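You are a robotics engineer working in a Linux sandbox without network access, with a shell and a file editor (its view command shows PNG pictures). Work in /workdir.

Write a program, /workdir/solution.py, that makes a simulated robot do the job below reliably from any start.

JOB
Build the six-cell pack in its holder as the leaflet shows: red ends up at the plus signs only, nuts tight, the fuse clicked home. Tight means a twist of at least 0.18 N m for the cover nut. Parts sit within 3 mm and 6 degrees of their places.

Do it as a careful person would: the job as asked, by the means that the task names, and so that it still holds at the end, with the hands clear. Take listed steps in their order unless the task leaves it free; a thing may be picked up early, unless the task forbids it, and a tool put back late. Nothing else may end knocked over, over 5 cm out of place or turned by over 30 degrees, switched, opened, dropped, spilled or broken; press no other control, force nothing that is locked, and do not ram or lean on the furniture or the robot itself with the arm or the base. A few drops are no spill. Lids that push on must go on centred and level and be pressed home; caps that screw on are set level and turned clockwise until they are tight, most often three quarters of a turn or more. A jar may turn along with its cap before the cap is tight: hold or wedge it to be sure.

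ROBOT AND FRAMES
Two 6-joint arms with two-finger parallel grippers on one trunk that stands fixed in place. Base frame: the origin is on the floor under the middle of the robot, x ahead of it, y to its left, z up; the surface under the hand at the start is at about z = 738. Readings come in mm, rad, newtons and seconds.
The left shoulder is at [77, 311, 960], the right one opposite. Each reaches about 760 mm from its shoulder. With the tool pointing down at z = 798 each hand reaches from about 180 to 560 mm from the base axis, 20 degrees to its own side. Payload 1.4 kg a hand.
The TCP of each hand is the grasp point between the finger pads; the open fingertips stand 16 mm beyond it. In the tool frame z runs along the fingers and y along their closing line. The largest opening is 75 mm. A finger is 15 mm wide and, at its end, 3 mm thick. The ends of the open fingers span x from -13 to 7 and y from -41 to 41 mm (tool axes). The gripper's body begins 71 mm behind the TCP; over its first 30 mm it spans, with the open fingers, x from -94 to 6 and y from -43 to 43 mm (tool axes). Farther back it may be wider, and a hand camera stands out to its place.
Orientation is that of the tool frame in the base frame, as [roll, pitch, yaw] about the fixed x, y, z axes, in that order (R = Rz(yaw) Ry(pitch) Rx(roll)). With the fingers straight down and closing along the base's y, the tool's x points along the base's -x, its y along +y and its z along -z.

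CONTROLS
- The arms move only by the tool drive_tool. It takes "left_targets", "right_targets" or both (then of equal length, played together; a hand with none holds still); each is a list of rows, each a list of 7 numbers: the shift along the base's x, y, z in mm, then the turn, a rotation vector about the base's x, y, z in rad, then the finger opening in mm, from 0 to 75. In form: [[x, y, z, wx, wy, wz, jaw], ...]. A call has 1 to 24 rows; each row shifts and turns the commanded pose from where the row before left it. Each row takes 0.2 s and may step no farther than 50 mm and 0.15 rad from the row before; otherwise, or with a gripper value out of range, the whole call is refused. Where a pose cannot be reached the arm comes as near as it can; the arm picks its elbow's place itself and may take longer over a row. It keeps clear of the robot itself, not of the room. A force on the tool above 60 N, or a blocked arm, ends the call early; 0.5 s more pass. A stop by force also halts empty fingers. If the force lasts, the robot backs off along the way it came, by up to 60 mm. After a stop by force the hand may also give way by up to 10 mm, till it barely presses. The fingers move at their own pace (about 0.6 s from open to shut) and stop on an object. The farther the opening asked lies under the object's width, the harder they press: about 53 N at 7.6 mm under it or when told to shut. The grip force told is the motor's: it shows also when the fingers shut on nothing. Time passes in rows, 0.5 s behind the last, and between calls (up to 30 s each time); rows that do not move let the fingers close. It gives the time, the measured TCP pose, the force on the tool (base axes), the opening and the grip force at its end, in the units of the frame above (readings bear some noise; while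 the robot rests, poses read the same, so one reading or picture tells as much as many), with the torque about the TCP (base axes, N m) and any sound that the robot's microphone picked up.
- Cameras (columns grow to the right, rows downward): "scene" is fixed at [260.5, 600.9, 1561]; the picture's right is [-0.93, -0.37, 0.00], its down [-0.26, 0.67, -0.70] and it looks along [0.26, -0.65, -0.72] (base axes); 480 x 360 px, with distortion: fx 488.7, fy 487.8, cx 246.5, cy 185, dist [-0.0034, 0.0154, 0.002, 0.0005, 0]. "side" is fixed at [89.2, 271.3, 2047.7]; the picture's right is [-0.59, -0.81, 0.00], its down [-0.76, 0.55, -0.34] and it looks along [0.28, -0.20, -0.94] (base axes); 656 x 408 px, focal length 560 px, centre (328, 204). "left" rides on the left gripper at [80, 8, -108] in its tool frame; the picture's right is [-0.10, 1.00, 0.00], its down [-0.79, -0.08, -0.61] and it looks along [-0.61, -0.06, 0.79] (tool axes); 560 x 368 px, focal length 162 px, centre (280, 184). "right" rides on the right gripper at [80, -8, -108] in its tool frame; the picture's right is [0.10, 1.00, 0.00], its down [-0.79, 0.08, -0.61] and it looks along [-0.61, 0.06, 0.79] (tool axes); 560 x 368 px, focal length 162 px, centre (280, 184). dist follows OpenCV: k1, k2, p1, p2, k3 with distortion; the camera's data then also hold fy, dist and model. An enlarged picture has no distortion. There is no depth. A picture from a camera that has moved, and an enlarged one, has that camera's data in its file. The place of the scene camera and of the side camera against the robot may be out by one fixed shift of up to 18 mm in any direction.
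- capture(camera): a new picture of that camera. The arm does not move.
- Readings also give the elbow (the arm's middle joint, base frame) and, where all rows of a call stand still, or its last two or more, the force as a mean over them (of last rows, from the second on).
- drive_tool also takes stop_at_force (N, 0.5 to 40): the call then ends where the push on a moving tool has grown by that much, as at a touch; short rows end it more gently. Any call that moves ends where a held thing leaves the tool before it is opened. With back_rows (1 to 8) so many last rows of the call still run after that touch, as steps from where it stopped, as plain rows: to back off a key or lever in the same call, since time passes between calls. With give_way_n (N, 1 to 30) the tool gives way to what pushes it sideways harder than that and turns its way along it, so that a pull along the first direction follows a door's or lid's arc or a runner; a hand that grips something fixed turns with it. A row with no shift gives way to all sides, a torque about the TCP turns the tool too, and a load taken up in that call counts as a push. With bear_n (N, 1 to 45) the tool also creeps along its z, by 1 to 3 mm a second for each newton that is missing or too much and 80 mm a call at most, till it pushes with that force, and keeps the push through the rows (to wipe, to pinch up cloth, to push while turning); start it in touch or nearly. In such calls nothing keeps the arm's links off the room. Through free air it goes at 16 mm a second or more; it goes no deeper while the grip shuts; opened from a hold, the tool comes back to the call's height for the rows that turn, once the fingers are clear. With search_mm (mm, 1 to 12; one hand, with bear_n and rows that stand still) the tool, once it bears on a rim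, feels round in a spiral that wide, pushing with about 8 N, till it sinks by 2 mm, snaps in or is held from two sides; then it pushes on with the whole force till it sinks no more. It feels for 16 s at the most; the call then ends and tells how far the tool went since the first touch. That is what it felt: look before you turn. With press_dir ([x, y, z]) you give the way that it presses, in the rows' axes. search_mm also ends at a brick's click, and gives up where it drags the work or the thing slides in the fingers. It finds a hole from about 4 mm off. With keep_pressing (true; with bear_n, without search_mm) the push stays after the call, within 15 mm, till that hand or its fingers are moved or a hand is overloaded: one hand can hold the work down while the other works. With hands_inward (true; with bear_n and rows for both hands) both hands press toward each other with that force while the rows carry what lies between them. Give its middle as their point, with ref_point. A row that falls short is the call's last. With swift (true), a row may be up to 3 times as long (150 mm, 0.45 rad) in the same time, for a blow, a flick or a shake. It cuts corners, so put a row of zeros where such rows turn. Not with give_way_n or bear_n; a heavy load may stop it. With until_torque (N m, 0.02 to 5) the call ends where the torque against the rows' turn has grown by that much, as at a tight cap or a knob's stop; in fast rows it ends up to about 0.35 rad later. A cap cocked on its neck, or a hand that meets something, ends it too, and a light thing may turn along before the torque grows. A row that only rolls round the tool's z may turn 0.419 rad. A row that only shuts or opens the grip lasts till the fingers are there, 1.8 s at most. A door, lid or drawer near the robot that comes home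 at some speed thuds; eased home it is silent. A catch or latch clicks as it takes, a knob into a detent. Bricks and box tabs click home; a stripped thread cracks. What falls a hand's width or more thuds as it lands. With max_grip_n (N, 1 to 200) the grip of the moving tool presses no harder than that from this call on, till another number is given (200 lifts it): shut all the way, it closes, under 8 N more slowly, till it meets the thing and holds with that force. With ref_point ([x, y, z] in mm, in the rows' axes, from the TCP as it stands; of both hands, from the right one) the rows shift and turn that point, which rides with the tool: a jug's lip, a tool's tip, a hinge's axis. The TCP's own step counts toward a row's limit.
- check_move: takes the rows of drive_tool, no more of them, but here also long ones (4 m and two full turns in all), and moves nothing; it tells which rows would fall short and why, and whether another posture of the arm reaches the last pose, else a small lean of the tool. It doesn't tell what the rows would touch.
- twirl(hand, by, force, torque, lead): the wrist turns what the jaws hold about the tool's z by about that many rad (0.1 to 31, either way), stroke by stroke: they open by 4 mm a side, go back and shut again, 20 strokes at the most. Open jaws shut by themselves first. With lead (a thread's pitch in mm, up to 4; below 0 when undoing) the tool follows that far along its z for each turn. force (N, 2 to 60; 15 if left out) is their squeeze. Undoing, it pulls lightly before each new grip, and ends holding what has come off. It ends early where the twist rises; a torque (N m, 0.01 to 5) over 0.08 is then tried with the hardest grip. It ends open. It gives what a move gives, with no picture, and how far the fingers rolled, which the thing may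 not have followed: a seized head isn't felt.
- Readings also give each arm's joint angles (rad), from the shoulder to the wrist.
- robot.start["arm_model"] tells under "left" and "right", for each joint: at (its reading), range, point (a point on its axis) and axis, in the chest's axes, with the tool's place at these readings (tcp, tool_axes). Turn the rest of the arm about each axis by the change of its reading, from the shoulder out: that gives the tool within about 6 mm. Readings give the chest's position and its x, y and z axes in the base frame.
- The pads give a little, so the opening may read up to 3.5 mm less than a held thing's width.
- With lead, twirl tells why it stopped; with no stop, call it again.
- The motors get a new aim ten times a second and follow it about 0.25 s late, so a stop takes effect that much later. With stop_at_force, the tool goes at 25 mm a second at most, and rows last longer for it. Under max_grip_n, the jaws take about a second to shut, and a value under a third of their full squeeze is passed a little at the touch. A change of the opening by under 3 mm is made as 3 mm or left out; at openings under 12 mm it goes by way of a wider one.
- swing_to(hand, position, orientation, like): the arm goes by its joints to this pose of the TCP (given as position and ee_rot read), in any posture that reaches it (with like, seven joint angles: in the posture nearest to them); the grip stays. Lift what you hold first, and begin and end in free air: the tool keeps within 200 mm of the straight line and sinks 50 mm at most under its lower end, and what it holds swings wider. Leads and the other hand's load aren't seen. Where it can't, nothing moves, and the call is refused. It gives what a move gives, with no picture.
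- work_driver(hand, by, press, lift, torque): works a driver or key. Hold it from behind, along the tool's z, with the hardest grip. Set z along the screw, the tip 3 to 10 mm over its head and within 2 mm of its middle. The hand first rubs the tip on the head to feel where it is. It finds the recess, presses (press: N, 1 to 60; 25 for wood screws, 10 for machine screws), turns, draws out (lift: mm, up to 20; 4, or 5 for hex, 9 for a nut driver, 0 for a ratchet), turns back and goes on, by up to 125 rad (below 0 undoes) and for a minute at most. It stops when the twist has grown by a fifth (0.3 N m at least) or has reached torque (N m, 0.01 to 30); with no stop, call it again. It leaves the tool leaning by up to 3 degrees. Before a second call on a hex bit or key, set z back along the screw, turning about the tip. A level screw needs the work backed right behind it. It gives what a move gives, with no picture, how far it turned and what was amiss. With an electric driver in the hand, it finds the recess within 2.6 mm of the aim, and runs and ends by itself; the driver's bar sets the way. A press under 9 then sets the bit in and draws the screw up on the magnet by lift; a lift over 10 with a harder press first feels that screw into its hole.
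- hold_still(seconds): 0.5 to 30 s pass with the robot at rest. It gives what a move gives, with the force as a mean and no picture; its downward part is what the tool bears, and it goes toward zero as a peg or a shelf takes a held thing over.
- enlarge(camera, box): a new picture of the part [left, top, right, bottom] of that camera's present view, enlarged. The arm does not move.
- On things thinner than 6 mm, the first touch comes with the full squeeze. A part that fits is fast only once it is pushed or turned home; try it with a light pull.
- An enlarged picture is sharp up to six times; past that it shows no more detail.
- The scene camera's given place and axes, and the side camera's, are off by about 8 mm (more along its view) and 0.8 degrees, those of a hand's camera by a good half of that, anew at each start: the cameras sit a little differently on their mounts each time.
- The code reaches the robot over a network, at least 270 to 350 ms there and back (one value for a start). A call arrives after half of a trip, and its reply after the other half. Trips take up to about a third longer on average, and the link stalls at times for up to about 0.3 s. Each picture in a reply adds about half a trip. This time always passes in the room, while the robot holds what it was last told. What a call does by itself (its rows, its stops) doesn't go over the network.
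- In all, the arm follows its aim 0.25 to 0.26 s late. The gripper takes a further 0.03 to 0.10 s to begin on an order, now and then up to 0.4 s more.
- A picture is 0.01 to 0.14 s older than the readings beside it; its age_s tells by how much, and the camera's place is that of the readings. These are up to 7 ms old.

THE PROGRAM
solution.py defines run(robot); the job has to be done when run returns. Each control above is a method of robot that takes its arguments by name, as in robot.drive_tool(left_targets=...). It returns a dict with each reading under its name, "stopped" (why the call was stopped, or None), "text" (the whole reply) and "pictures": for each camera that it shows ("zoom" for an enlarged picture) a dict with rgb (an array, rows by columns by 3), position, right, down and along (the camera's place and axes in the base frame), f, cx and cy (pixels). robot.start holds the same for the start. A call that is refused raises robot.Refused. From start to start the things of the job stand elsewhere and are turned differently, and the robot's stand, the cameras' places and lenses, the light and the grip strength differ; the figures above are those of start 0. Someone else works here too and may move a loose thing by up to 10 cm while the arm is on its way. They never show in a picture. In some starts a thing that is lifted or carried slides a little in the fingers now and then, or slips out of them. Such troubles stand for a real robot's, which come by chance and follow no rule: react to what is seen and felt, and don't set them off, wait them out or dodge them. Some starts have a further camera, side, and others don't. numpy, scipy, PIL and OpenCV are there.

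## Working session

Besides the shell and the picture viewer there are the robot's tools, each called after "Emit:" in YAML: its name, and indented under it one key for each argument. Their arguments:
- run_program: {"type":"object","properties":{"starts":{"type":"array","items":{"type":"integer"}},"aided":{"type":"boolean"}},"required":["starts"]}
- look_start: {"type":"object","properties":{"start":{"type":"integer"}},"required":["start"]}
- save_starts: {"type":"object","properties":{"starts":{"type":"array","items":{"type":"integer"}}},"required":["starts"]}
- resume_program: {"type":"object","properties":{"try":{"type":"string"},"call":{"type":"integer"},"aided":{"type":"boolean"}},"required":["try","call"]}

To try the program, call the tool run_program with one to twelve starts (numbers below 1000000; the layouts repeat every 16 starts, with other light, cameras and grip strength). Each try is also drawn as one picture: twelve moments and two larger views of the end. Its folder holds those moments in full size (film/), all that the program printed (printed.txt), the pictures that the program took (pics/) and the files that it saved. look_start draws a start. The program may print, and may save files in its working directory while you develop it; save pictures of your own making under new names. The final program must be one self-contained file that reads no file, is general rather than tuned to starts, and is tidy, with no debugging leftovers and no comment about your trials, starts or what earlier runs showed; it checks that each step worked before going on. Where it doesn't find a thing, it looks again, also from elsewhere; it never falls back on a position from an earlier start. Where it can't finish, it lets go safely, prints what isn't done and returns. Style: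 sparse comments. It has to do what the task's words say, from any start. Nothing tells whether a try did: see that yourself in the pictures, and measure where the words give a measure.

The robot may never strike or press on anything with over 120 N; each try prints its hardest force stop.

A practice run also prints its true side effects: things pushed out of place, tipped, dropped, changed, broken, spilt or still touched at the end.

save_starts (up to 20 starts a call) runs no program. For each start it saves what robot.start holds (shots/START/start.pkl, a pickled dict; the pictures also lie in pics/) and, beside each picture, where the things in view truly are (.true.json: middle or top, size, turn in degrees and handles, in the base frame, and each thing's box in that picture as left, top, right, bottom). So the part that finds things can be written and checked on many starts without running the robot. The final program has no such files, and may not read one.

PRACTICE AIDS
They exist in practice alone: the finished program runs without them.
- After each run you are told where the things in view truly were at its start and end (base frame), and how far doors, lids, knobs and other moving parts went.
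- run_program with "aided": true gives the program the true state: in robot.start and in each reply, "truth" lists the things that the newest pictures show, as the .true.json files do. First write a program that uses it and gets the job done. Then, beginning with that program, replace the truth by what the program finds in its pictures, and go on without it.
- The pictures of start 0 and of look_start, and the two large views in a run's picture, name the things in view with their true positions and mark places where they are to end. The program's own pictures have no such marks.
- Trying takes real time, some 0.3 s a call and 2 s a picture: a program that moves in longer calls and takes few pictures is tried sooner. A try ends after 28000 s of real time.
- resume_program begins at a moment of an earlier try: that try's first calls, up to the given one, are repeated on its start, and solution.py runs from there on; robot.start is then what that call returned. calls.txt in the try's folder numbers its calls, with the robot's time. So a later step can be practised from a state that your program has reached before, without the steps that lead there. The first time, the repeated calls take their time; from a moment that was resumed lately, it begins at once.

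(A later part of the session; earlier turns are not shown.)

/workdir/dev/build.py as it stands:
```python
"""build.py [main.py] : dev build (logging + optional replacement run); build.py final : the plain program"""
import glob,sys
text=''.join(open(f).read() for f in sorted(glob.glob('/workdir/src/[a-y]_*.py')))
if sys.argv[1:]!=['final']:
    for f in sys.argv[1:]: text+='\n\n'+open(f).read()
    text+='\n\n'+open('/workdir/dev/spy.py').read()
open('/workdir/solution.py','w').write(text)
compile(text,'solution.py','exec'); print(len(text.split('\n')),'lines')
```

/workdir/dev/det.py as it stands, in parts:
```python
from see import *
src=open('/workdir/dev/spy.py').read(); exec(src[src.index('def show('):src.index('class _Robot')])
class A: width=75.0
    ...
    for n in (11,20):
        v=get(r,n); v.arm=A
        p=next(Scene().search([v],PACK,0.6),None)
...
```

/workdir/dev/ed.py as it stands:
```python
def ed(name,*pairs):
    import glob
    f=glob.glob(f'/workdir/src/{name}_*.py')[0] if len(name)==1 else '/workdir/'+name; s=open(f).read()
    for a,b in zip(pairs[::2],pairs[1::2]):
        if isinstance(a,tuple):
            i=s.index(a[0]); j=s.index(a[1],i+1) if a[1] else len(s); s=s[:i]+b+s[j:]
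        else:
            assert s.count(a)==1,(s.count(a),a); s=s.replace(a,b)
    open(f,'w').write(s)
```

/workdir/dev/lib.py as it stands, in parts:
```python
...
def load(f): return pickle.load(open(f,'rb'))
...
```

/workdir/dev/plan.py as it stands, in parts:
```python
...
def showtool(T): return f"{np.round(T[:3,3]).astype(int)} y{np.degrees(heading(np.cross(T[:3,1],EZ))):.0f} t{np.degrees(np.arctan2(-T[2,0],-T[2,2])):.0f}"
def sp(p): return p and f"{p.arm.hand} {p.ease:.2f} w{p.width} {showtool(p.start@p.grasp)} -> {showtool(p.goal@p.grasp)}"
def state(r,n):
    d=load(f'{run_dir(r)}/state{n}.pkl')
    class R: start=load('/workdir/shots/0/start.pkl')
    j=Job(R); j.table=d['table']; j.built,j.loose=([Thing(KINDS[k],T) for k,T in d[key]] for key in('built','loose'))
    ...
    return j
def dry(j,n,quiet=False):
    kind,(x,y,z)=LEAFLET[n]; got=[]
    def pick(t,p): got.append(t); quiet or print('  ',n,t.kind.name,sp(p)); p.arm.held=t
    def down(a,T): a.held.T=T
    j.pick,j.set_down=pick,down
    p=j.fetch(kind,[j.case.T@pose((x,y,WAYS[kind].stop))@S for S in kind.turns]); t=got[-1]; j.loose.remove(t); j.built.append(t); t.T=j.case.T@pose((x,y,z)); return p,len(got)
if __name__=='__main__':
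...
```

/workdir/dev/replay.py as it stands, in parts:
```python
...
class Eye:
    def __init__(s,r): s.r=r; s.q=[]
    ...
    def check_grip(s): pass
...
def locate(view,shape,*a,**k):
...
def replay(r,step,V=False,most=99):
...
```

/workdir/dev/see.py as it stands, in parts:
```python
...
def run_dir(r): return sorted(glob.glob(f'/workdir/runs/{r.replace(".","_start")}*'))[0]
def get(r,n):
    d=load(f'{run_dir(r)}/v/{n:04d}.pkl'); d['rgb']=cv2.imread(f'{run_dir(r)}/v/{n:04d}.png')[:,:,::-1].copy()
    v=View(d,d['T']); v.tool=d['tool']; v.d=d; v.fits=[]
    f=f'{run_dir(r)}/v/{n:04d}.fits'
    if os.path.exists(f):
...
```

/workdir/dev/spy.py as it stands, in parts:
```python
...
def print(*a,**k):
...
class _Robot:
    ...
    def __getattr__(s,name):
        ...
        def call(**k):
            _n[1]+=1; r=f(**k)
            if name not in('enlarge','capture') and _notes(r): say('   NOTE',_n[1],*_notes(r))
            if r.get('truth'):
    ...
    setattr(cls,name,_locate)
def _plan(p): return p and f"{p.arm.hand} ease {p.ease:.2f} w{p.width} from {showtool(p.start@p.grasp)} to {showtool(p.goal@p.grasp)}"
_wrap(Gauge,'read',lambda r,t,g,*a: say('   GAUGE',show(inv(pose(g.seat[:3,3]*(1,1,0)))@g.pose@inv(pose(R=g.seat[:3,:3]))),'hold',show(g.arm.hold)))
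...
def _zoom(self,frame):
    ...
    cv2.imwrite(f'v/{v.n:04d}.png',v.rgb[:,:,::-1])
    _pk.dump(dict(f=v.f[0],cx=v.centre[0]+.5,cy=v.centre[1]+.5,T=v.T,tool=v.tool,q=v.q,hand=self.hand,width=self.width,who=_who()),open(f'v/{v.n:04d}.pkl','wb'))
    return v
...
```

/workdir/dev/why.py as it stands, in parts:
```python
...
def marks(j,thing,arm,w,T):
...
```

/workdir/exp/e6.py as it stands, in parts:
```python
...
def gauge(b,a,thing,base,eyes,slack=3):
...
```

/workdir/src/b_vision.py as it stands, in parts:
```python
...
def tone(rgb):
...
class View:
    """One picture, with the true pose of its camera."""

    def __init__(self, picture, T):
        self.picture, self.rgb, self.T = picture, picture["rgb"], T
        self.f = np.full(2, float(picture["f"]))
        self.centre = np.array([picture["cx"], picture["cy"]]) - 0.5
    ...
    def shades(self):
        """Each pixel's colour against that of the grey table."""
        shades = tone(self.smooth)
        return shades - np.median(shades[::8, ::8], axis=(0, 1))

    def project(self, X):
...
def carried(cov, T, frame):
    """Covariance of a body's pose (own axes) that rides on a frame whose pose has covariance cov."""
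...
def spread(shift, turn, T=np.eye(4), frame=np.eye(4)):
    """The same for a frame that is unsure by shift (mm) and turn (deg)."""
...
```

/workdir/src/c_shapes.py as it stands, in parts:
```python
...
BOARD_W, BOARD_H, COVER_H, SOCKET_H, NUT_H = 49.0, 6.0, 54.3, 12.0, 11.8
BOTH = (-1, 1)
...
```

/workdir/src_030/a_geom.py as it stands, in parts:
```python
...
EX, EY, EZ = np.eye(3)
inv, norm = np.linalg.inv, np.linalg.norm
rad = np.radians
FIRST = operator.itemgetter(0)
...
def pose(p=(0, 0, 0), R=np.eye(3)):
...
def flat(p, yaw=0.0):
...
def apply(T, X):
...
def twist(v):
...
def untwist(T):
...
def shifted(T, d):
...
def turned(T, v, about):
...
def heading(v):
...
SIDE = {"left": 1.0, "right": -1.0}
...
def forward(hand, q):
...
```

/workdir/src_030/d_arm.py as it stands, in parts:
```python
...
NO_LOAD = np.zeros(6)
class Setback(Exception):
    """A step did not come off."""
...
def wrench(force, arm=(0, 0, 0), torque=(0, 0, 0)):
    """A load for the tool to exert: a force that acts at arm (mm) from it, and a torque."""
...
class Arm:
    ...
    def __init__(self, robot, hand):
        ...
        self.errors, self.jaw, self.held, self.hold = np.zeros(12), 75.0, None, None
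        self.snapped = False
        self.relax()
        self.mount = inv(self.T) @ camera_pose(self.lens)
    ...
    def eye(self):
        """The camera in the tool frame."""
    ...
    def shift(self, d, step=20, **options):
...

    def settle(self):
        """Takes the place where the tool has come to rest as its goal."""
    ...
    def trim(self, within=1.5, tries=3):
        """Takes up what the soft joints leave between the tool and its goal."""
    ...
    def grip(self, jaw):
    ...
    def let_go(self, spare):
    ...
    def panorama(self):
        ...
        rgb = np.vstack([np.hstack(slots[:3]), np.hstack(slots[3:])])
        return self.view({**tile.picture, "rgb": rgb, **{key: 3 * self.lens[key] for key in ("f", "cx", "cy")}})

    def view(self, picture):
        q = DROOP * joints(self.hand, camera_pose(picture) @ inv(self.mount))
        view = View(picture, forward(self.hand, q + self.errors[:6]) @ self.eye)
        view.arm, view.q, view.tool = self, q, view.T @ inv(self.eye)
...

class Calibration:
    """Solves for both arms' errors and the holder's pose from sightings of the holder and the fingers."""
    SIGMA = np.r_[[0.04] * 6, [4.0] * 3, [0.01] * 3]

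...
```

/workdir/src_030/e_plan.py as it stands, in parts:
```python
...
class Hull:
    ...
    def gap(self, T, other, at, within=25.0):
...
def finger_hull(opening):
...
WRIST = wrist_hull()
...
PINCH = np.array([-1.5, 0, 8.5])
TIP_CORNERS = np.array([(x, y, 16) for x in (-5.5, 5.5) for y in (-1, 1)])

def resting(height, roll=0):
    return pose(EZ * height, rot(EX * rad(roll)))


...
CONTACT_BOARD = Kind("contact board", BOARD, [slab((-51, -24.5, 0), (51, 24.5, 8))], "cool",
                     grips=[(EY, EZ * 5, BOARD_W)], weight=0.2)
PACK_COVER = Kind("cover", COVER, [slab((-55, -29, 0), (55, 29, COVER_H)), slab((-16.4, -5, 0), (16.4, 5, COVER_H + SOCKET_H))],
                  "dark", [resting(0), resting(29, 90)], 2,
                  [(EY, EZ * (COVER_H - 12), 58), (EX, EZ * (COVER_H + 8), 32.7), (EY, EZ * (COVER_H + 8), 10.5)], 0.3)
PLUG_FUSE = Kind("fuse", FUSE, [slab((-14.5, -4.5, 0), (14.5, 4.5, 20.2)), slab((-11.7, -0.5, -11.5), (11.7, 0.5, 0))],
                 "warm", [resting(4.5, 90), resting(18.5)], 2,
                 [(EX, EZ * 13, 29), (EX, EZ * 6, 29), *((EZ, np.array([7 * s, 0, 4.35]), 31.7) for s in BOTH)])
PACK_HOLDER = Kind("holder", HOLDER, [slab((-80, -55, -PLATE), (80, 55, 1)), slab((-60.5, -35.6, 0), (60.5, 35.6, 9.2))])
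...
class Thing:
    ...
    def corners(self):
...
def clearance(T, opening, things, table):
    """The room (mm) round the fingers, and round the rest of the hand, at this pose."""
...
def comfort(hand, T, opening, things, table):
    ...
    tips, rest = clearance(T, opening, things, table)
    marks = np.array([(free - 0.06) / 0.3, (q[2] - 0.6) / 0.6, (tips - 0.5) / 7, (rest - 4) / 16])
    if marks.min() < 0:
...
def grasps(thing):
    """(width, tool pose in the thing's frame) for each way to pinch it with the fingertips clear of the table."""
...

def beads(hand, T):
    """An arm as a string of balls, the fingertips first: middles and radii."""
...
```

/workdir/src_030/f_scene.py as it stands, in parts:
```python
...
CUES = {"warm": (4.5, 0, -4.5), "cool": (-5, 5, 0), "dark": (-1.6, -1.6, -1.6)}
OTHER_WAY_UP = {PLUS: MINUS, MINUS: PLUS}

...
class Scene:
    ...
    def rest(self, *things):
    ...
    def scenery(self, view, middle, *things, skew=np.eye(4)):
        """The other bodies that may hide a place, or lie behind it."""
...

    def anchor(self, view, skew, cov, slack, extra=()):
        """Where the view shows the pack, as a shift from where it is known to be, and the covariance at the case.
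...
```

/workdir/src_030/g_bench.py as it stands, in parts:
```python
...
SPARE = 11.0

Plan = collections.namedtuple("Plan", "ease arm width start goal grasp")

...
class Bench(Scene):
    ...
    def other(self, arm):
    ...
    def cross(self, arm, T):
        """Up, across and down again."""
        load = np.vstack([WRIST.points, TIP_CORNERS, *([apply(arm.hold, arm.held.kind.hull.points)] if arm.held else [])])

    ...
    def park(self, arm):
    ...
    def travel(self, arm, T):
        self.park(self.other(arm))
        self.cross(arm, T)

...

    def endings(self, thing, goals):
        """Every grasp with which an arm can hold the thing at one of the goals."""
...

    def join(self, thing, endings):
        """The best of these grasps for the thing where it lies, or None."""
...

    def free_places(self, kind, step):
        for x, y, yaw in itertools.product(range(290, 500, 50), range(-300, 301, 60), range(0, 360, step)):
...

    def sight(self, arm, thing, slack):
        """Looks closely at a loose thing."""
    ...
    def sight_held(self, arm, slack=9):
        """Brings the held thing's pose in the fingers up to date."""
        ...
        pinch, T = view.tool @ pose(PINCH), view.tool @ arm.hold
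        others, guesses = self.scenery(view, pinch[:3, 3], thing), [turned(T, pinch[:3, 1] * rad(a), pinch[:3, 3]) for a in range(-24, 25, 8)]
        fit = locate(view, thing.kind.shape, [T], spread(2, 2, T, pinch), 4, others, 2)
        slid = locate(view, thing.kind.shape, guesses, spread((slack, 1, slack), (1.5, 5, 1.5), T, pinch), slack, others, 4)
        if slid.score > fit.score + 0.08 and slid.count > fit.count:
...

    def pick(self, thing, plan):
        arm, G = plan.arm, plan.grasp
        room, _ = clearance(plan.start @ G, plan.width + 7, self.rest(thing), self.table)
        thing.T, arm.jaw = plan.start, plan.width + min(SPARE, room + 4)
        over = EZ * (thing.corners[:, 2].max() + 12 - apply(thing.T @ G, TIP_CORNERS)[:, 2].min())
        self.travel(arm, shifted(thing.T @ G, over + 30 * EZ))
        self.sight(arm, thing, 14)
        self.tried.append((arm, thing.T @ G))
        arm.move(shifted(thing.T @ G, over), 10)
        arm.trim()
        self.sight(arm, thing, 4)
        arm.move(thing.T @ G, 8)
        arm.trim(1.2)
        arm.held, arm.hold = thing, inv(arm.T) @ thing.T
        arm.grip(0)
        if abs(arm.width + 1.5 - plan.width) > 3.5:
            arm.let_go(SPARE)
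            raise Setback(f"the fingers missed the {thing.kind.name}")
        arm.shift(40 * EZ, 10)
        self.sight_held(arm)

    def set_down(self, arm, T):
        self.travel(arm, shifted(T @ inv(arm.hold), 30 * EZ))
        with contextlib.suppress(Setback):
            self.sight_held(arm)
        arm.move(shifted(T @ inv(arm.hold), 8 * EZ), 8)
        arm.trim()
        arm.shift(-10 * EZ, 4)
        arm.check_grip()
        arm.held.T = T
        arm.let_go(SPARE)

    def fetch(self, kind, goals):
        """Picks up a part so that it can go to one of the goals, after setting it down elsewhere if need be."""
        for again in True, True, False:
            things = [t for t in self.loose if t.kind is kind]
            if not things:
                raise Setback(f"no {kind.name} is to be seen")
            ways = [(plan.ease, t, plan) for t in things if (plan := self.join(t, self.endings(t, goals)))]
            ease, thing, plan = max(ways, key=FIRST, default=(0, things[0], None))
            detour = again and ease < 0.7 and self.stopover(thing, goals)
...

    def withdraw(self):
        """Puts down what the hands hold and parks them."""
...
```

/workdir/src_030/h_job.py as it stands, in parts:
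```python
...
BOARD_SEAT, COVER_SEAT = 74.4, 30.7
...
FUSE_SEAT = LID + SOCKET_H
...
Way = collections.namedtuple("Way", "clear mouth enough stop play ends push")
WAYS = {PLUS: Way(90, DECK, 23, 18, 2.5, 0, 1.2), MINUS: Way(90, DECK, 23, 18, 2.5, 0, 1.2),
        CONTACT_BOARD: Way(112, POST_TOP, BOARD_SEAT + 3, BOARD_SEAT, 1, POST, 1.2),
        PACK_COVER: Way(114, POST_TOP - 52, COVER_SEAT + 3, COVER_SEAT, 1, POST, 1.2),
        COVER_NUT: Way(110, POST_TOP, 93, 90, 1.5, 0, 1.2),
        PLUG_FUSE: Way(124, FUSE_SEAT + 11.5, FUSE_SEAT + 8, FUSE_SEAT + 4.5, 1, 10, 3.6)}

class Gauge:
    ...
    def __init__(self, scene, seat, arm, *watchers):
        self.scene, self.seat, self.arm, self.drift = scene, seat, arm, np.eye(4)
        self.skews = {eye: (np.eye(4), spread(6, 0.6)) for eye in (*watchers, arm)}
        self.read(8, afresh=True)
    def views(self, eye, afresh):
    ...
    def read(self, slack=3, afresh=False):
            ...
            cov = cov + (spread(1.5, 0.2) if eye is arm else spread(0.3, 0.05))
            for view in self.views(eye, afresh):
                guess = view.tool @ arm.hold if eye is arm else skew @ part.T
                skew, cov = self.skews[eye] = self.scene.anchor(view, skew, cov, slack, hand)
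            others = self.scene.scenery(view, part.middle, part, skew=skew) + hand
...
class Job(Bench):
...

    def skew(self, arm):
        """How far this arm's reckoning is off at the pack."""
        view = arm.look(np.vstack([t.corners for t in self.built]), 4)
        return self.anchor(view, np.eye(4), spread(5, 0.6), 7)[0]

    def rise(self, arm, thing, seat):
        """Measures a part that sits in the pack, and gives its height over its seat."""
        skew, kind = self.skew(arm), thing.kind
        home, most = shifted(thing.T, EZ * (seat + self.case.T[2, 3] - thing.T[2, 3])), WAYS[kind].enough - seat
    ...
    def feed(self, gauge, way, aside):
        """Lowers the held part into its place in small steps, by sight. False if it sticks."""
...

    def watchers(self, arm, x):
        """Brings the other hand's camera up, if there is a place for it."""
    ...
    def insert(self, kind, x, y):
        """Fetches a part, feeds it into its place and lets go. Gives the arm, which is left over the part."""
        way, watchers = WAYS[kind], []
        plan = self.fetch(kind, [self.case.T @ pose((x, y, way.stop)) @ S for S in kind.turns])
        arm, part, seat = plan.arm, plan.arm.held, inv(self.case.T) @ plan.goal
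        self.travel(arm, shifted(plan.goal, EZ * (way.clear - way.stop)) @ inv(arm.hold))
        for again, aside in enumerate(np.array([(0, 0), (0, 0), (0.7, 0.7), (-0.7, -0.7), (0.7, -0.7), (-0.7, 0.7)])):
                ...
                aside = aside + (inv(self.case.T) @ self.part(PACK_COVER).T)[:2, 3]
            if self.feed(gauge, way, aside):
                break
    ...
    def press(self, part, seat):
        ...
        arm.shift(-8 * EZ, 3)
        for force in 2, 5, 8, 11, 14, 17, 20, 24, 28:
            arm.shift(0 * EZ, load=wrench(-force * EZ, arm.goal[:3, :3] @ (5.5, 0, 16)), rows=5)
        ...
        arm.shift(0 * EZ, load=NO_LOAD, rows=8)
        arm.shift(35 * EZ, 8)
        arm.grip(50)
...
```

View /workdir/out/a.png

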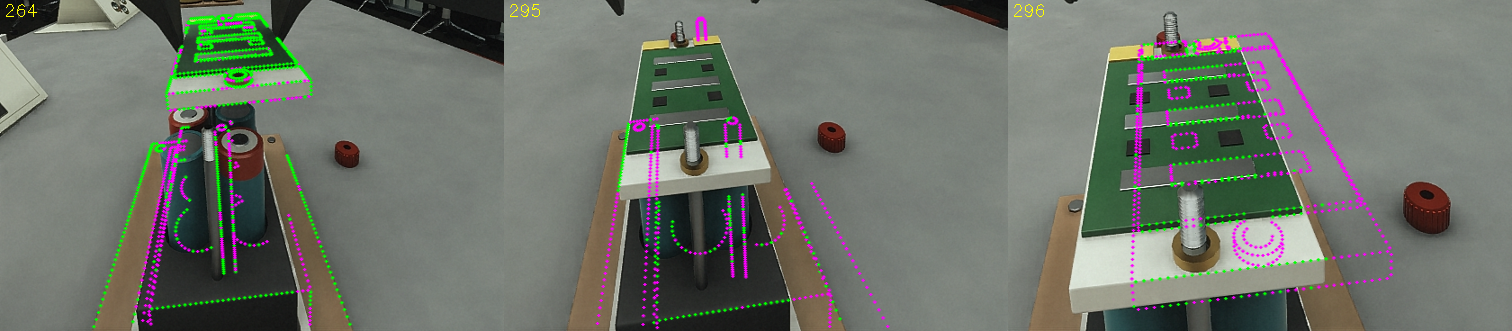

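```bash
cd /workdir/dev && python - <<'EOF'
from ed import ed
ed('b','''        shades = tone(self.smooth)
        return shades - np.median(shades[::8, ::8], axis=(0, 1))
''','''        return tone(self.smooth) - self.arm.grey
''','''    def __init__(self, picture, T):
        self.picture, self.rgb, self.T = picture, picture["rgb"], T
''','''    def __init__(self, picture, T, arm=None, q=None):
        self.picture, self.rgb, self.T = picture, picture["rgb"], T
        self.arm, self.q, self.tool = arm, q, arm and T @ inv(arm.eye)
''')
ed('d','''        self.snapped = False
''','''        self.snapped, self.grey = False, None
''','''        return self.view({**tile''','''        self.grey = tone(np.median(rgb[::8, ::8], axis=(0, 1)))
        return self.view({**tile''',
('        view = View(picture, forward','\n\nclass Calib'),'''        return View(picture, forward(self.hand, q + self.errors[:6]) @ self.eye, self, q)
''','''    def settle(self):''','''    def bear(self, point, travel, most):
        """Pushes down at a point, harder and harder, until something snaps or the tool has gone farther than it should."""
        lever = point - self.goal[:3, 3]
        for force in np.arange(2, most + 1, 3):
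            self.shift(0 * EZ, load=wrench(-force * EZ, lever), rows=5)
            if self.snapped or norm((self.goal - self.T)[:3, 3]) > travel + 5 + 0.35 * force:
                break
        self.shift(0 * EZ, load=NO_LOAD, rows=8)

    def settle(self):''')
ed('e','''grips=[(EY, EZ * 5, BOARD_W)], weight''','''grips=[(EY, np.array([x, 0, 5]), BOARD_W) for x in (0, -34, 34)], weight''',
'''

def resting(''','''HAND = np.vstack([WRIST.points, finger_hull(60).points])


def resting(''','''def beads(hand, T):''','''def swivelled(T, angle):
    """A tool pose turned about the vertical through its pinch."""
    return turned(T, EZ * angle, apply(T, PINCH)) if angle else T


def breadth(width, swivel):
    return width / np.cos(swivel) + 22 * np.tan(abs(swivel))


def beads(hand, T):''')
ed('f',('    def anchor(',None),'''    def anchor(self, view, skew, cov, afresh, extra=(), doubted=None):
        """Where the view shows the pack, as a shift from where it is known to be, and the covariance at the case.

        The case has play in the holder, and the cover on the case, so their places are brought up to date.
        """
        def find(thing, play, slack):
            unsure = carried(cov, thing.T, case.T) + play
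            others = [*self.scenery(view, thing.middle, thing, skew=skew), *extra]
            return locate(view, thing.kind.shape, [skew @ thing.T], unsure, slack, others, 1 + slack // 5), unsure

        holder, case = self.built[:2]
        bodies = [holder, case, *(t for t in self.built if t.kind is PACK_COVER and t is not doubted)]
        if afresh:
            fit, thing = max(((find(t, 0, 18)[0], t) for t in bodies), key=lambda found: found[0].count * found[0].score)
            skew = fit.T @ inv(thing.T)
        for thing in bodies:
            play = spread((0.6, 0.6, 0.05), (0.05, 0.05, 0.5)) * {holder: 0, case: 1}.get(thing, 0.3)
            fit, unsure = find(thing, play, 3)
            if fit.good:
                moved = thing.T @ twist(play @ np.linalg.solve(unsure, untwist(inv(skew @ thing.T) @ fit.T)))
                move = flat((*moved[:2, 3], thing.T[2, 3]), heading(moved[:3, 0])) @ inv(thing.T)
                for above in self.built[1:] if thing is case else [thing]:
                    above.T = move @ above.T
                skew, cov = fit.T @ inv(thing.T), carried(fit.cov(unsure), case.T, thing.T)
        return skew, cov
''','''OTHER_WAY_UP = ''','''ARM_DOUBT = spread(7, 0.7)
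OTHER_WAY_UP = ''')
ed('g','''Plan = collections.namedtuple("Plan", "ease arm width start goal grasp")''',
'''# swivel: how far askew the fingers come down, to turn the thing as they shut. then: the other hand's plan to take it over.
Plan = collections.namedtuple("Plan", "ease arm width grasp goal swivel start then", defaults=(0, None, None))''',
'''[WRIST.points, TIP_CORNERS, *([''','''[HAND, *([''',
'''        self.park(self.other(arm))
''','''        if not self.other(arm).held:
            self.park(self.other(arm))
''',
('    def endings(','    def join('),'''    def endings(self, thing, goals, swivels=(0,)):
        """Every grasp with which an arm can hold the thing at one of the goals. Square ones at its middle count most."""
        plans = []
        for arm, (width, G), swivel in itertools.product(self.arms, grasps(thing), swivels):
            if (wide := breadth(width, swivel)) < 67:
                ease, T = max(((self.ease(thing, arm, wide, swivelled(T @ G, swivel)), T) for T in goals), key=FIRST)
                merit = np.exp(-4 * abs(swivel) - abs(apply(G, PINCH)[0]) / 120)
                plans.append(Plan(ease * merit, arm, width, G, T, swivel))
        return [p for p in plans if p.ease > 0]

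    def deliveries(self, thing, goals):
        """The same, and the grasps with which one hand can hold the thing out for the other to take."""
        endings = self.endings(thing, goals)
        for then in [max(plans, key=FIRST) for _, plans in itertools.groupby(endings, lambda p: p.arm) if thing.upright]:
            toward = SIDE[then.arm.hand] * EY
            T = flat((400, 0, self.table + 130), heading(-toward) - heading(then.grasp[:3, 2]))
            limit = (apply(T @ then.grasp, HAND) @ toward).min() - 12
            endings += [p._replace(ease=0.5 * min(p.ease, then.ease), then=then) for p in self.endings(thing, [T])
                        if p.arm is not then.arm and (apply(T @ p.grasp, HAND) @ toward).max() < limit]
        return endings

''',
('    def free_places(','    def sight('),'''    def free_places(self, kind, face, step):
        for x, y, yaw in itertools.product(range(290, 500, 50), range(-300, 301, 60), range(0, 360, step)):
            T = flat((x, y, self.table), rad(yaw)) @ face
            if all(kind.hull.gap(T, t.kind.hull, t.T, 31) > 30 for t in self.rest()):
                yield T

    def stopover(self, thing, goals):
        """A plan that sets the thing down where it can be taken up again for one of the goals, or None."""
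        kind, best = thing.kind, None
        takings = self.endings(thing, thing.alike, (0,) if len(thing.alike) > 1 else rad((0, -12, 12, -24, 24)))
        for face in (kind.faces[0], shifted(thing.T, -np.r_[thing.T[:2, 3], self.table]))[:2 - int(thing.upright)]:
            trial = Thing(kind, face)
            endings = self.deliveries(trial, goals)
            onward = [self.join(Thing(kind, T), endings) for T in self.free_places(kind, face, 30 * len(trial.alike))]
            for second in sorted(filter(None, onward), key=FIRST, reverse=True)[:120]:
                if best and second.ease < best.ease + 0.02:
                    break
                trial.T = second.start
                first = self.join(trial, takings)
                if first and (best is None or first.ease > best.ease):
                    best = first._replace(ease=min(first.ease, second.ease), start=first.goal, goal=first.start)
            if best and best.ease > 0.7:
                break
        return best

''',
'''        others, guesses = self.scenery(view, pinch[:3, 3], thing), [turned(T, pinch[:3, 1] * rad(a), pinch[:3, 3]) for a in range(-24, 25, 8)]
''','''        others = self.scenery(view, pinch[:3, 3], thing)
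        guesses = [turned(T, axis * rad(a), pinch[:3, 3]) for axis in (pinch[:3, 1], EZ)[:2 - thing.kind.round] for a in range(-24, 25, 8)]
''',"(1.5, 5, 1.5)","(3, 5, 3)",
('    def pick(','    def withdraw('),'''    def pick(self, thing, plan):
        arm, wide = plan.arm, breadth(plan.width, plan.swivel)
        G = inv(plan.start) @ swivelled(plan.start @ plan.grasp, plan.swivel)
        room, _ = clearance(plan.start @ G, wide + 7, self.rest(thing), self.table)
        thing.T, arm.jaw = plan.start, min(75.0, wide + min(SPARE, room + 4))
        over = EZ * (thing.corners[:, 2].max() + 12 - apply(thing.T @ G, TIP_CORNERS)[:, 2].min())
        self.travel(arm, shifted(thing.T @ G, over + 30 * EZ))
        self.sight(arm, thing, 16)
        self.tried.append((arm, thing.T @ G))
        arm.move(shifted(thing.T @ G, over), 10)
        arm.trim()
        self.sight(arm, thing, 4)
        arm.move(thing.T @ G, 8)
        arm.trim(1.2)
        arm.held, arm.hold = thing, inv(swivelled(arm.T, -plan.swivel)) @ thing.T
        arm.grip(0)
        if not plan.width - 5 < arm.width < wide + 2:
            arm.let_go(SPARE)
            raise Setback(f"the fingers missed the {thing.kind.name}")
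        if self.other(arm).held:
            self.other(arm).let_go(SPARE)
            self.park(self.other(arm))
        arm.shift(40 * EZ, 10)
        self.sight_held(arm)

    def set_down(self, arm, T):
        self.travel(arm, shifted(T @ inv(arm.hold), 50 * EZ))
        with contextlib.suppress(Setback):
            self.sight_held(arm)
        P = T @ inv(arm.hold)
        arm.move(shifted(P, EZ * max(8, self.table + 12 - apply(P, WRIST.points)[:, 2].min())), 8)
        arm.trim()
        arm.shift(-10 * EZ, 4)
        arm.check_grip()
        arm.held.T = T
        arm.let_go(SPARE)

    def fetch(self, kind, goals):
        """Picks up a part so that it can go to one of the goals, after setting it down elsewhere if need be."""
        for again in True, True, False:
            things = [t for t in self.loose if t.kind is kind]
            if not things:
                raise Setback(f"no {kind.name} is to be seen")
            ways = [(plan.ease, t, plan) for t in things if (plan := self.join(t, self.deliveries(t, goals)))]
            ease, thing, plan = max(ways, key=FIRST, default=(0, things[0], None))
            detour = again and ease < 0.7 and self.stopover(thing, goals)
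            if detour and detour.ease > 1.5 * ease:
                self.pick(thing, detour)
                self.set_down(detour.arm, detour.goal)
            elif plan:
                self.pick(thing, plan)
                if plan.then:
                    self.travel(plan.arm, plan.goal @ inv(plan.arm.hold))
                    self.pick(thing, plan.then._replace(start=plan.arm.T @ plan.arm.hold))
                return plan.then or plan
            else:
                break
        raise Setback(f"no hand can take the {kind.name} as it lies")

''')
ed('h',"(np.eye(4), spread(6, 0.6))","(np.eye(4), ARM_DOUBT)",
'''            for view in self.views(eye, afresh):''','''            for i, view in enumerate(self.views(eye, afresh)):''',
"self.scene.anchor(view, skew, cov, slack, hand)","self.scene.anchor(view, skew, cov, afresh and not i, hand)",
"def skew(self, arm):","def skew(self, arm, doubted=None):","spread(5, 0.6), 7)[0]","ARM_DOUBT, True, doubted=doubted)[0]",
"skew, kind = self.skew(arm), thing.kind","skew, kind = self.skew(arm, thing), thing.kind",
"Way(124, FUSE_SEAT + 11.5, FUSE_SEAT + 8, FUSE_SEAT + 4.5, 1, 10, 3.6)","Way(124, FUSE_SEAT + 11.5, FUSE_SEAT + 10.3, FUSE_SEAT + 7.7, 1, 10, 3.6)",
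"[self.case.T @ pose((x, y, way.stop)) @ S for S in kind.turns])","[self.case.T @ pose((x, y, lowest)) @ S for S in kind.turns])",
"way, watchers = WAYS[kind], []\n","way, watchers = WAYS[kind], []\n        lowest = FUSE_SEAT if kind is PLUG_FUSE else way.stop\n",
"(way.clear - way.stop)","(way.clear - lowest)",
"if self.feed(gauge, way, aside):","if self.feed(gauge, way, aside) and (kind is not PLUG_FUSE or self.plug(gauge)):",
'''    def watchers(self''','''    def plug(self, gauge):
        """Pushes the held fuse on into its socket. False if it stays where it is."""
        arm, travel = gauge.arm, gauge.pose[2, 3] - FUSE_SEAT
        start = arm.T[2, 3]
        arm.shift(EZ * (start - travel - arm.goal[2, 3]), 4)
        arm.bear(apply(arm.goal, arm.hold[:3, 3]), travel, 17)
        return arm.snapped or arm.T[2, 3] < start - travel + 6.5

    def watchers(self''',
('        for force in 2, 5, 8, 11','        arm.shift(35 * EZ, 8)'),'''        arm.bear(apply(arm.goal, (5.5, 0, 16)), travel, 29)
''')
ed('dev/plan.py','''def sp(p): return p and f"{p.arm.hand} {p.ease:.2f} w{p.width}''','''def sp(p): return p and f"{p.arm.hand} {p.ease:.2f} w{p.width}{' RELAY'*bool(p.then)} sw{np.degrees(p.swivel):.0f} x{apply(p.grasp,PINCH)[0]:.0f}''',
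"def state(r,n):\n    d=load(f'{run_dir(r)}/state{n}.pkl')","def state(r,n):\n    d=load(f'{run_dir(r)}/state{n}.pkl') if '.' in r else dict(load('/workdir/dev/layouts.pkl')[int(r)],arms=[])",
"p.arm.held=t","p.arm.held=t; p.arm.hold=inv(p.grasp)","j.pick,j.set_down=pick,down","j.pick,j.set_down,j.travel=pick,down,lambda *a:0","WAYS[kind].stop","FUSE_SEAT if kind is PLUG_FUSE else WAYS[kind].stop")
ed('dev/spy.py','''w{p.width} from''','''w{p.width}{' RELAY'*bool(p.then)} sw{np.degrees(p.swivel):.0f} x{apply(p.grasp,PINCH)[0]:.0f} from''',
"width=self.width,who","width=self.width,grey=self.grey,who",
"_n[1]+=1; r=f(**k)","_n[1]+=1; r=f(**k)\n            if _n[1]>globals().get('MOST',1400): raise RuntimeError('dev abort')")
ed('dev/see.py',"v=View(d,d['T']); v.tool","v=View(d,d['T']); v.arm=type('A',(),dict(width=d['width'],grey=d.get('grey',tone(np.median(d['rgb'],axis=(0,1)))))); v.tool")
ed('dev/det.py',"; v.arm=A","")
EOF
python plan.py 030.1 7; python plan.py 030.8 6; python plan.py 030.10 6; python plan.py 030.4 2; python plan.py 030.13 10; python plan.py 030.9 7;  python replay.py -n8 030.14:6 030.2:6,7,9,10
```

```text
   7 cover right 0.49 w32.7 sw12 x0 [649  21 815] y14 t50 -> [336 174 816] y60 t50
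   7 cover left 1.57 w58 sw0 x0 [334 183 797] y-30 t40 -> [554  69 836] y-84 t40
3.3s
   6 contact board right 0.51 w49.0 sw-12 x34 [ 660 -207  764] y66 t45 -> [319  84 764] y60 t45
   6 contact board left 1.42 w49.0 sw0 x0 [343 125 766] y-120 t30 -> [522  78 849] y-91 t30
4.2s
   2 red-up cell left 1.81 w21.0 sw0 x0 [276 312 758] y3 t0 -> [287 246 758] y-87 t0
   2 red-up cell left 1.81 w21.0 sw0 x0 [287 246 758] y93 t-20 -> [481  77 835] y-22 t70
4.6s
   10 fuse left 0.55 w31.7 sw-12 x-5 [444  76 755] y43 t26 -> [339  11 755] y-120 t15
   10 fuse right 1.65 w29 sw0 x0 [330   6 751] y150 t-0 -> [501  78 851] y5 t90
10.3s
   7 cover left 0.57 w10.5 sw12 x0 [649 -75 805] y-51 t60 -> [ 336 -173  804] y-60 t60
   7 cover right 2.01 w58 sw0 x0 [ 337 -175  787] y-60 t35 -> [ 536 -157  827] y83 t35
3.2s
030.14 6 contact board n 8 mean [ 1.  -0.3] sd [0.3 0.4] 0.3 max [1.4 0.8]
030.2 6 contact board n 8 mean [-0.   0.2] sd [0.4 0.3] 0.3 max [0.6 0.6]
030.2 7 cover n 8 mean [-0.   0.3] sd [0.4 0.3] 0.4 max [0.7 0.8]
030.2 9 nut n 8 mean [ 0.3 -0.5] sd [0.2 0.3] 0.1 max [0.7 1. ]
030.2 10 fuse n 8 mean [0.6 2. ] sd [0.4 0.3] 0.3 max [1.2 2.5]
rms [0.64 1.01]Traceback (most recent call last):
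  File "/workdir/dev/plan.py", line 19, in <module>
    for n in map(int,sys.argv[2:]): t=time.time(); dry(state(sys.argv[1],n),n); print(f'{time.time()-t:.1f}s')
                                                   ~~~^^^^^^^^^^^^^^^^^^^^^^^^
  File "/workdir/dev/plan.py", line 17, in dry
    p=j.fetch(kind,[j.case.T@pose((x,y,FUSE_SEAT if kind is PLUG_FUSE else WAYS[kind].stop))@S for S in kind.turns]); t=got[-1]; j.loose.remove(t); j.built.append(t); t.T=j.case.T@pose((x,y,z)); return p,len(got)
  File "/workdir/src/g_bench.py", line 258, in fetch
    raise Setback(f"no hand can take the {kind.name} as it lies")
lib.Setback: no hand can take the contact board as it lies
```

```bash
cd /workdir/dev && python - <<'EOF'
from ed import ed
ed('e',"(rest - 4) / 16])","(rest - 4) / 16, (0.15 - T[2, 2]) / 0.65])","(EX, EZ * 13, 29)","(EX, EZ * 15, 29)")
from why import *
j=state('030.8',6); t=next(t for t in j.loose if t.kind is CONTACT_BOARD)
E=j.endings(t,[j.case.T@pose((0,0,BOARD_SEAT))])
for p in E: print(sp(p._replace(start=p.goal)))
for then in [max(plans, key=FIRST) for _, plans in itertools.groupby(E, lambda p: p.arm)]:
    toward = SIDE[then.arm.hand] * EY
    T = flat((400, 0, j.table + 130), heading(-toward) - heading(then.grasp[:3, 2]))
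    limit = (apply(T @ then.grasp, HAND) @ toward).min() - 12
    print(then.arm.hand,limit,showtool(T@then.grasp),marks(j,t,then.arm,49,T@then.grasp))
    print(sorted((round((apply(T @ p.grasp, HAND) @ toward).max()),showtool(T@p.grasp)) for p in j.endings(t,[T]) if p.arm is not then.arm)[:10])
EOF
```

```text
left 0.73 w49.0 sw0 x0 [590  -6 842] y-88 t65 -> [590  -6 842] y-88 t65
left 0.93 w49.0 sw0 x0 [590  -6 841] y-88 t70 -> [590  -6 841] y-88 t70
left 0.37 w49.0 sw0 x-34 [589  27 843] y-88 t60 -> [589  27 843] y-88 t60
left 0.65 w49.0 sw0 x-34 [589  28 842] y-88 t65 -> [589  28 842] y-88 t65
left 0.79 w49.0 sw0 x-34 [589  28 841] y-88 t70 -> [589  28 841] y-88 t70
left 0.24 w49.0 sw0 x34 [591 -40 842] y-88 t65 -> [591 -40 842] y-88 t65
left 0.37 w49.0 sw0 x34 [591 -40 841] y-88 t70 -> [591 -40 841] y-88 t70
right 0.69 w49.0 sw0 x0 [590 -23 841] y92 t70 -> [590 -23 841] y92 t70
right 0.36 w49.0 sw0 x-34 [589  11 841] y92 t70 -> [589  11 841] y92 t70
right 0.48 w49.0 sw0 x34 [591 -57 841] y92 t70 -> [591 -57 841] y92 t70
left -20.4339722948782 [400   8 888] y-90 t70 free0.50/0.50 j4 el2.11 tips25 rest25
[(-26, '[400 -42 889] y90 t65'), (-26, '[400 -42 890] y90 t60'), (-26, '[400 -42 891] y90 t55'), (-26, '[400 -43 888] y90 t70'), (-24, '[400 -41 892] y90 t50'), (-14, '[400 -41 892] y90 t45'), (-4, '[400 -41 893] y90 t40'), (5, '[400 -40 893] y90 t35'), (8, '[400  -8 889] y90 t65'), (8, '[400  -8 890] y90 t60')]
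right -20.39745250357837 [400  -9 888] y90 t70 free0.50/0.50 j4 el2.11 tips25 rest25
[(-26, '[400  42 888] y-90 t70'), (-26, '[400  42 891] y-90 t55'), (-25, '[400  42 889] y-90 t65'), (-25, '[400  42 890] y-90 t60'), (-24, '[400  41 892] y-90 t50'), (-14, '[400  41 893] y-90 t45'), (-4, '[400  41 893] y-90 t40'), (5, '[400  40 894] y-90 t35'), (8, '[400   8 888] y-90 t70'), (8, '[400   8 891] y-90 t55')]
```

```bash
cd /workdir/dev && python - <<'EOF'
from ed import ed
ed('g',('    def deliveries(','    def join('),'''    def deliveries(self, thing, goals):
        """The same and, as the board is long enough for two hands, the grasps that hold it out for the other to take."""
        endings, relays = self.endings(thing, goals), []
        for T in (flat((400, 0, self.table + 130), s * np.pi / 2) for s in BOTH if thing.kind is CONTACT_BOARD):
            def margin(plan):
                return (apply(T @ plan.grasp, HAND)[:, 1] * SIDE[plan.arm.hand]).min()

            takers = [(margin(plan), plan) for plan in sorted(endings, key=FIRST, reverse=True)]
            for first in self.endings(thing, [T]):
                need = 15 - margin(first)
                if then := next((plan for room, plan in takers if plan.arm is not first.arm and room > need), None):
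                    relays.append(first._replace(ease=0.6 * min(first.ease, then.ease), then=then))
        return endings + relays

''')
EOF
python plan.py 030.8 6;  python plan.py 030.13 10; cat > allplan.py <<'EOF'
from plan import *
for s in sys.argv[1:]:
    j=state(s,0); out=''; t=time.time()
    for n in range(11):
        try: p,k=dry(j,n,True); out+=f" {p.arm.hand[0]}{p.ease:.1f}/{showtool(p.goal@p.grasp).split('t')[1]}{'*'*(k-1)}"
        except Setback as e: out+=f' FAIL{n}'; break
    print(s,out,f'{time.time()-t:.0f}s',flush=True)
EOF
(python allplan.py 0 1 2 3 4 5 6 7 & python allplan.py 8 9 10 11 12 13 14; wait)
```

```text
   6 contact board left 0.88 w49.0 sw0 x0 [422 -24 764] y-93 t15 -> [338 177 764] y60 t15
   6 contact board right 0.88 w49.0 RELAY sw0 x34 [320 145 764] y60 t35 -> [400 -40 894] y90 t35
   6 contact board left 0.79 w49.0 sw0 x-34 [ 361 -159  925] y179 t103 -> [589  28 841] y-88 t70
3.8s
   10 fuse left 0.59 w31.7 sw-12 x-5 [444  76 755] y43 t26 -> [328   1 755] y-17 t26
   10 fuse left 1.67 w29 sw0 x0 [334 -13 753] y-104 t-9 -> [503  79 857] y5 t65
11.8s
0  r2.2/30 r1.9/40 l1.9/50 r1.3/50 l1.3/50 l1.3/45 r0.9/-20 r1.5/35 r1.8/30 r1.8/35 r1.5/75 9s
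8  r2.1/45 l1.8/50 l1.9/50 l1.3/45 l1.3/50 l1.3/45 l0.8/70** r0.9/60 r1.8/35 r1.3/45 r1.6/65* 14s
1  l2.1/35 r1.9/50 l1.9/50 l1.3/45 l1.3/50 l1.3/45 l0.9/45* l1.6/40* l1.8/40 r1.4/45 r1.6/70 9s
9  r2.2/25 r2.0/35 l1.9/55 r1.3/50 r1.3/55 l1.3/55 r1.8/25 r2.1/35* r1.8/25 r1.8/40 r1.5/75 10s
2  l2.2/30 r2.0/40 l1.9/65* l1.3/25 l1.3/50 l1.3/45 r1.7/35 r0.8/60 r1.8/30 r1.8/40 l1.6/70 13s
3  l2.2/30 l1.9/30 l2.0/40 l1.3/45 l1.3/50 l1.3/45 l1.7/40 r1.4/50 l1.8/30 l1.8/40 l1.6/65* 12s
10  l2.2/25 r1.9/50 l2.0/40 l1.3/45 l1.3/50 l1.3/45 l1.7/35* l2.0/40* r1.8/40 r1.4/45 l1.6/65* 21s
4  l2.2/25 l2.0/-5 l1.8/70* l1.3/45 l1.3/50 l1.3/45 l0.8/-15 l0.7/55 r1.8/40 l1.6/40 l1.3/80 15s
11  r2.2/25 l1.8/50 l1.6/55 r1.3/50 l1.4/50 l1.3/45 r1.7/20 r0.7/30 r1.9/20 r1.9/25 r1.6/65* 18s
5  l2.2/30 r1.9/50 l1.9/40 l1.3/45 l1.3/50 l1.3/45 r0.7/-25 r1.9/40 l1.8/40 r1.8/40 l1.6/65* 14s
12  r2.2/30 r1.9/40 l1.9/50 l1.3/45 l1.3/50 l1.3/45 l1.3/40 r2.0/35 r1.8/30 r1.8/30 r1.5/75 9s
6  l2.2/25 r1.9/55 l2.0/35 l1.3/25 l1.3/50 l1.3/45 l1.1/-10 r1.3/55 r1.7/40 l1.4/45 l0.7/85 9s
7  r2.1/40 l1.7/60 l1.9/50 r1.3/50 l1.4/50 l1.3/45 r1.8/15 r2.1/15 r1.9/10 r1.8/30 r1.6/75 11s
13  l2.2/25 l1.9/20 l2.0/35 l1.3/45 l1.3/50 l1.3/45 l1.8/25* l0.9/45 l1.8/35 r1.6/40 l1.6/70* 24s
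14  l2.1/35 r1.9/50 l1.9/50 l1.3/45 l1.3/50 l1.3/45 l0.9/50* l0.8/50 l1.8/35 r1.4/45 l0.8/90 7s
```

```bash
cd /workdir && python - <<'EOF'
import sys; sys.path.insert(0,'dev')
from ed import ed
ed('g',"ease < 0.7 and self","ease < 1 and self")
EOF
echo "LEAFLET=[LEAFLET[7],LEAFLET[10]]; MOST=420" > exp/e20.py && python dev/build.py exp/e20.py
```

```text
1751 lines
```

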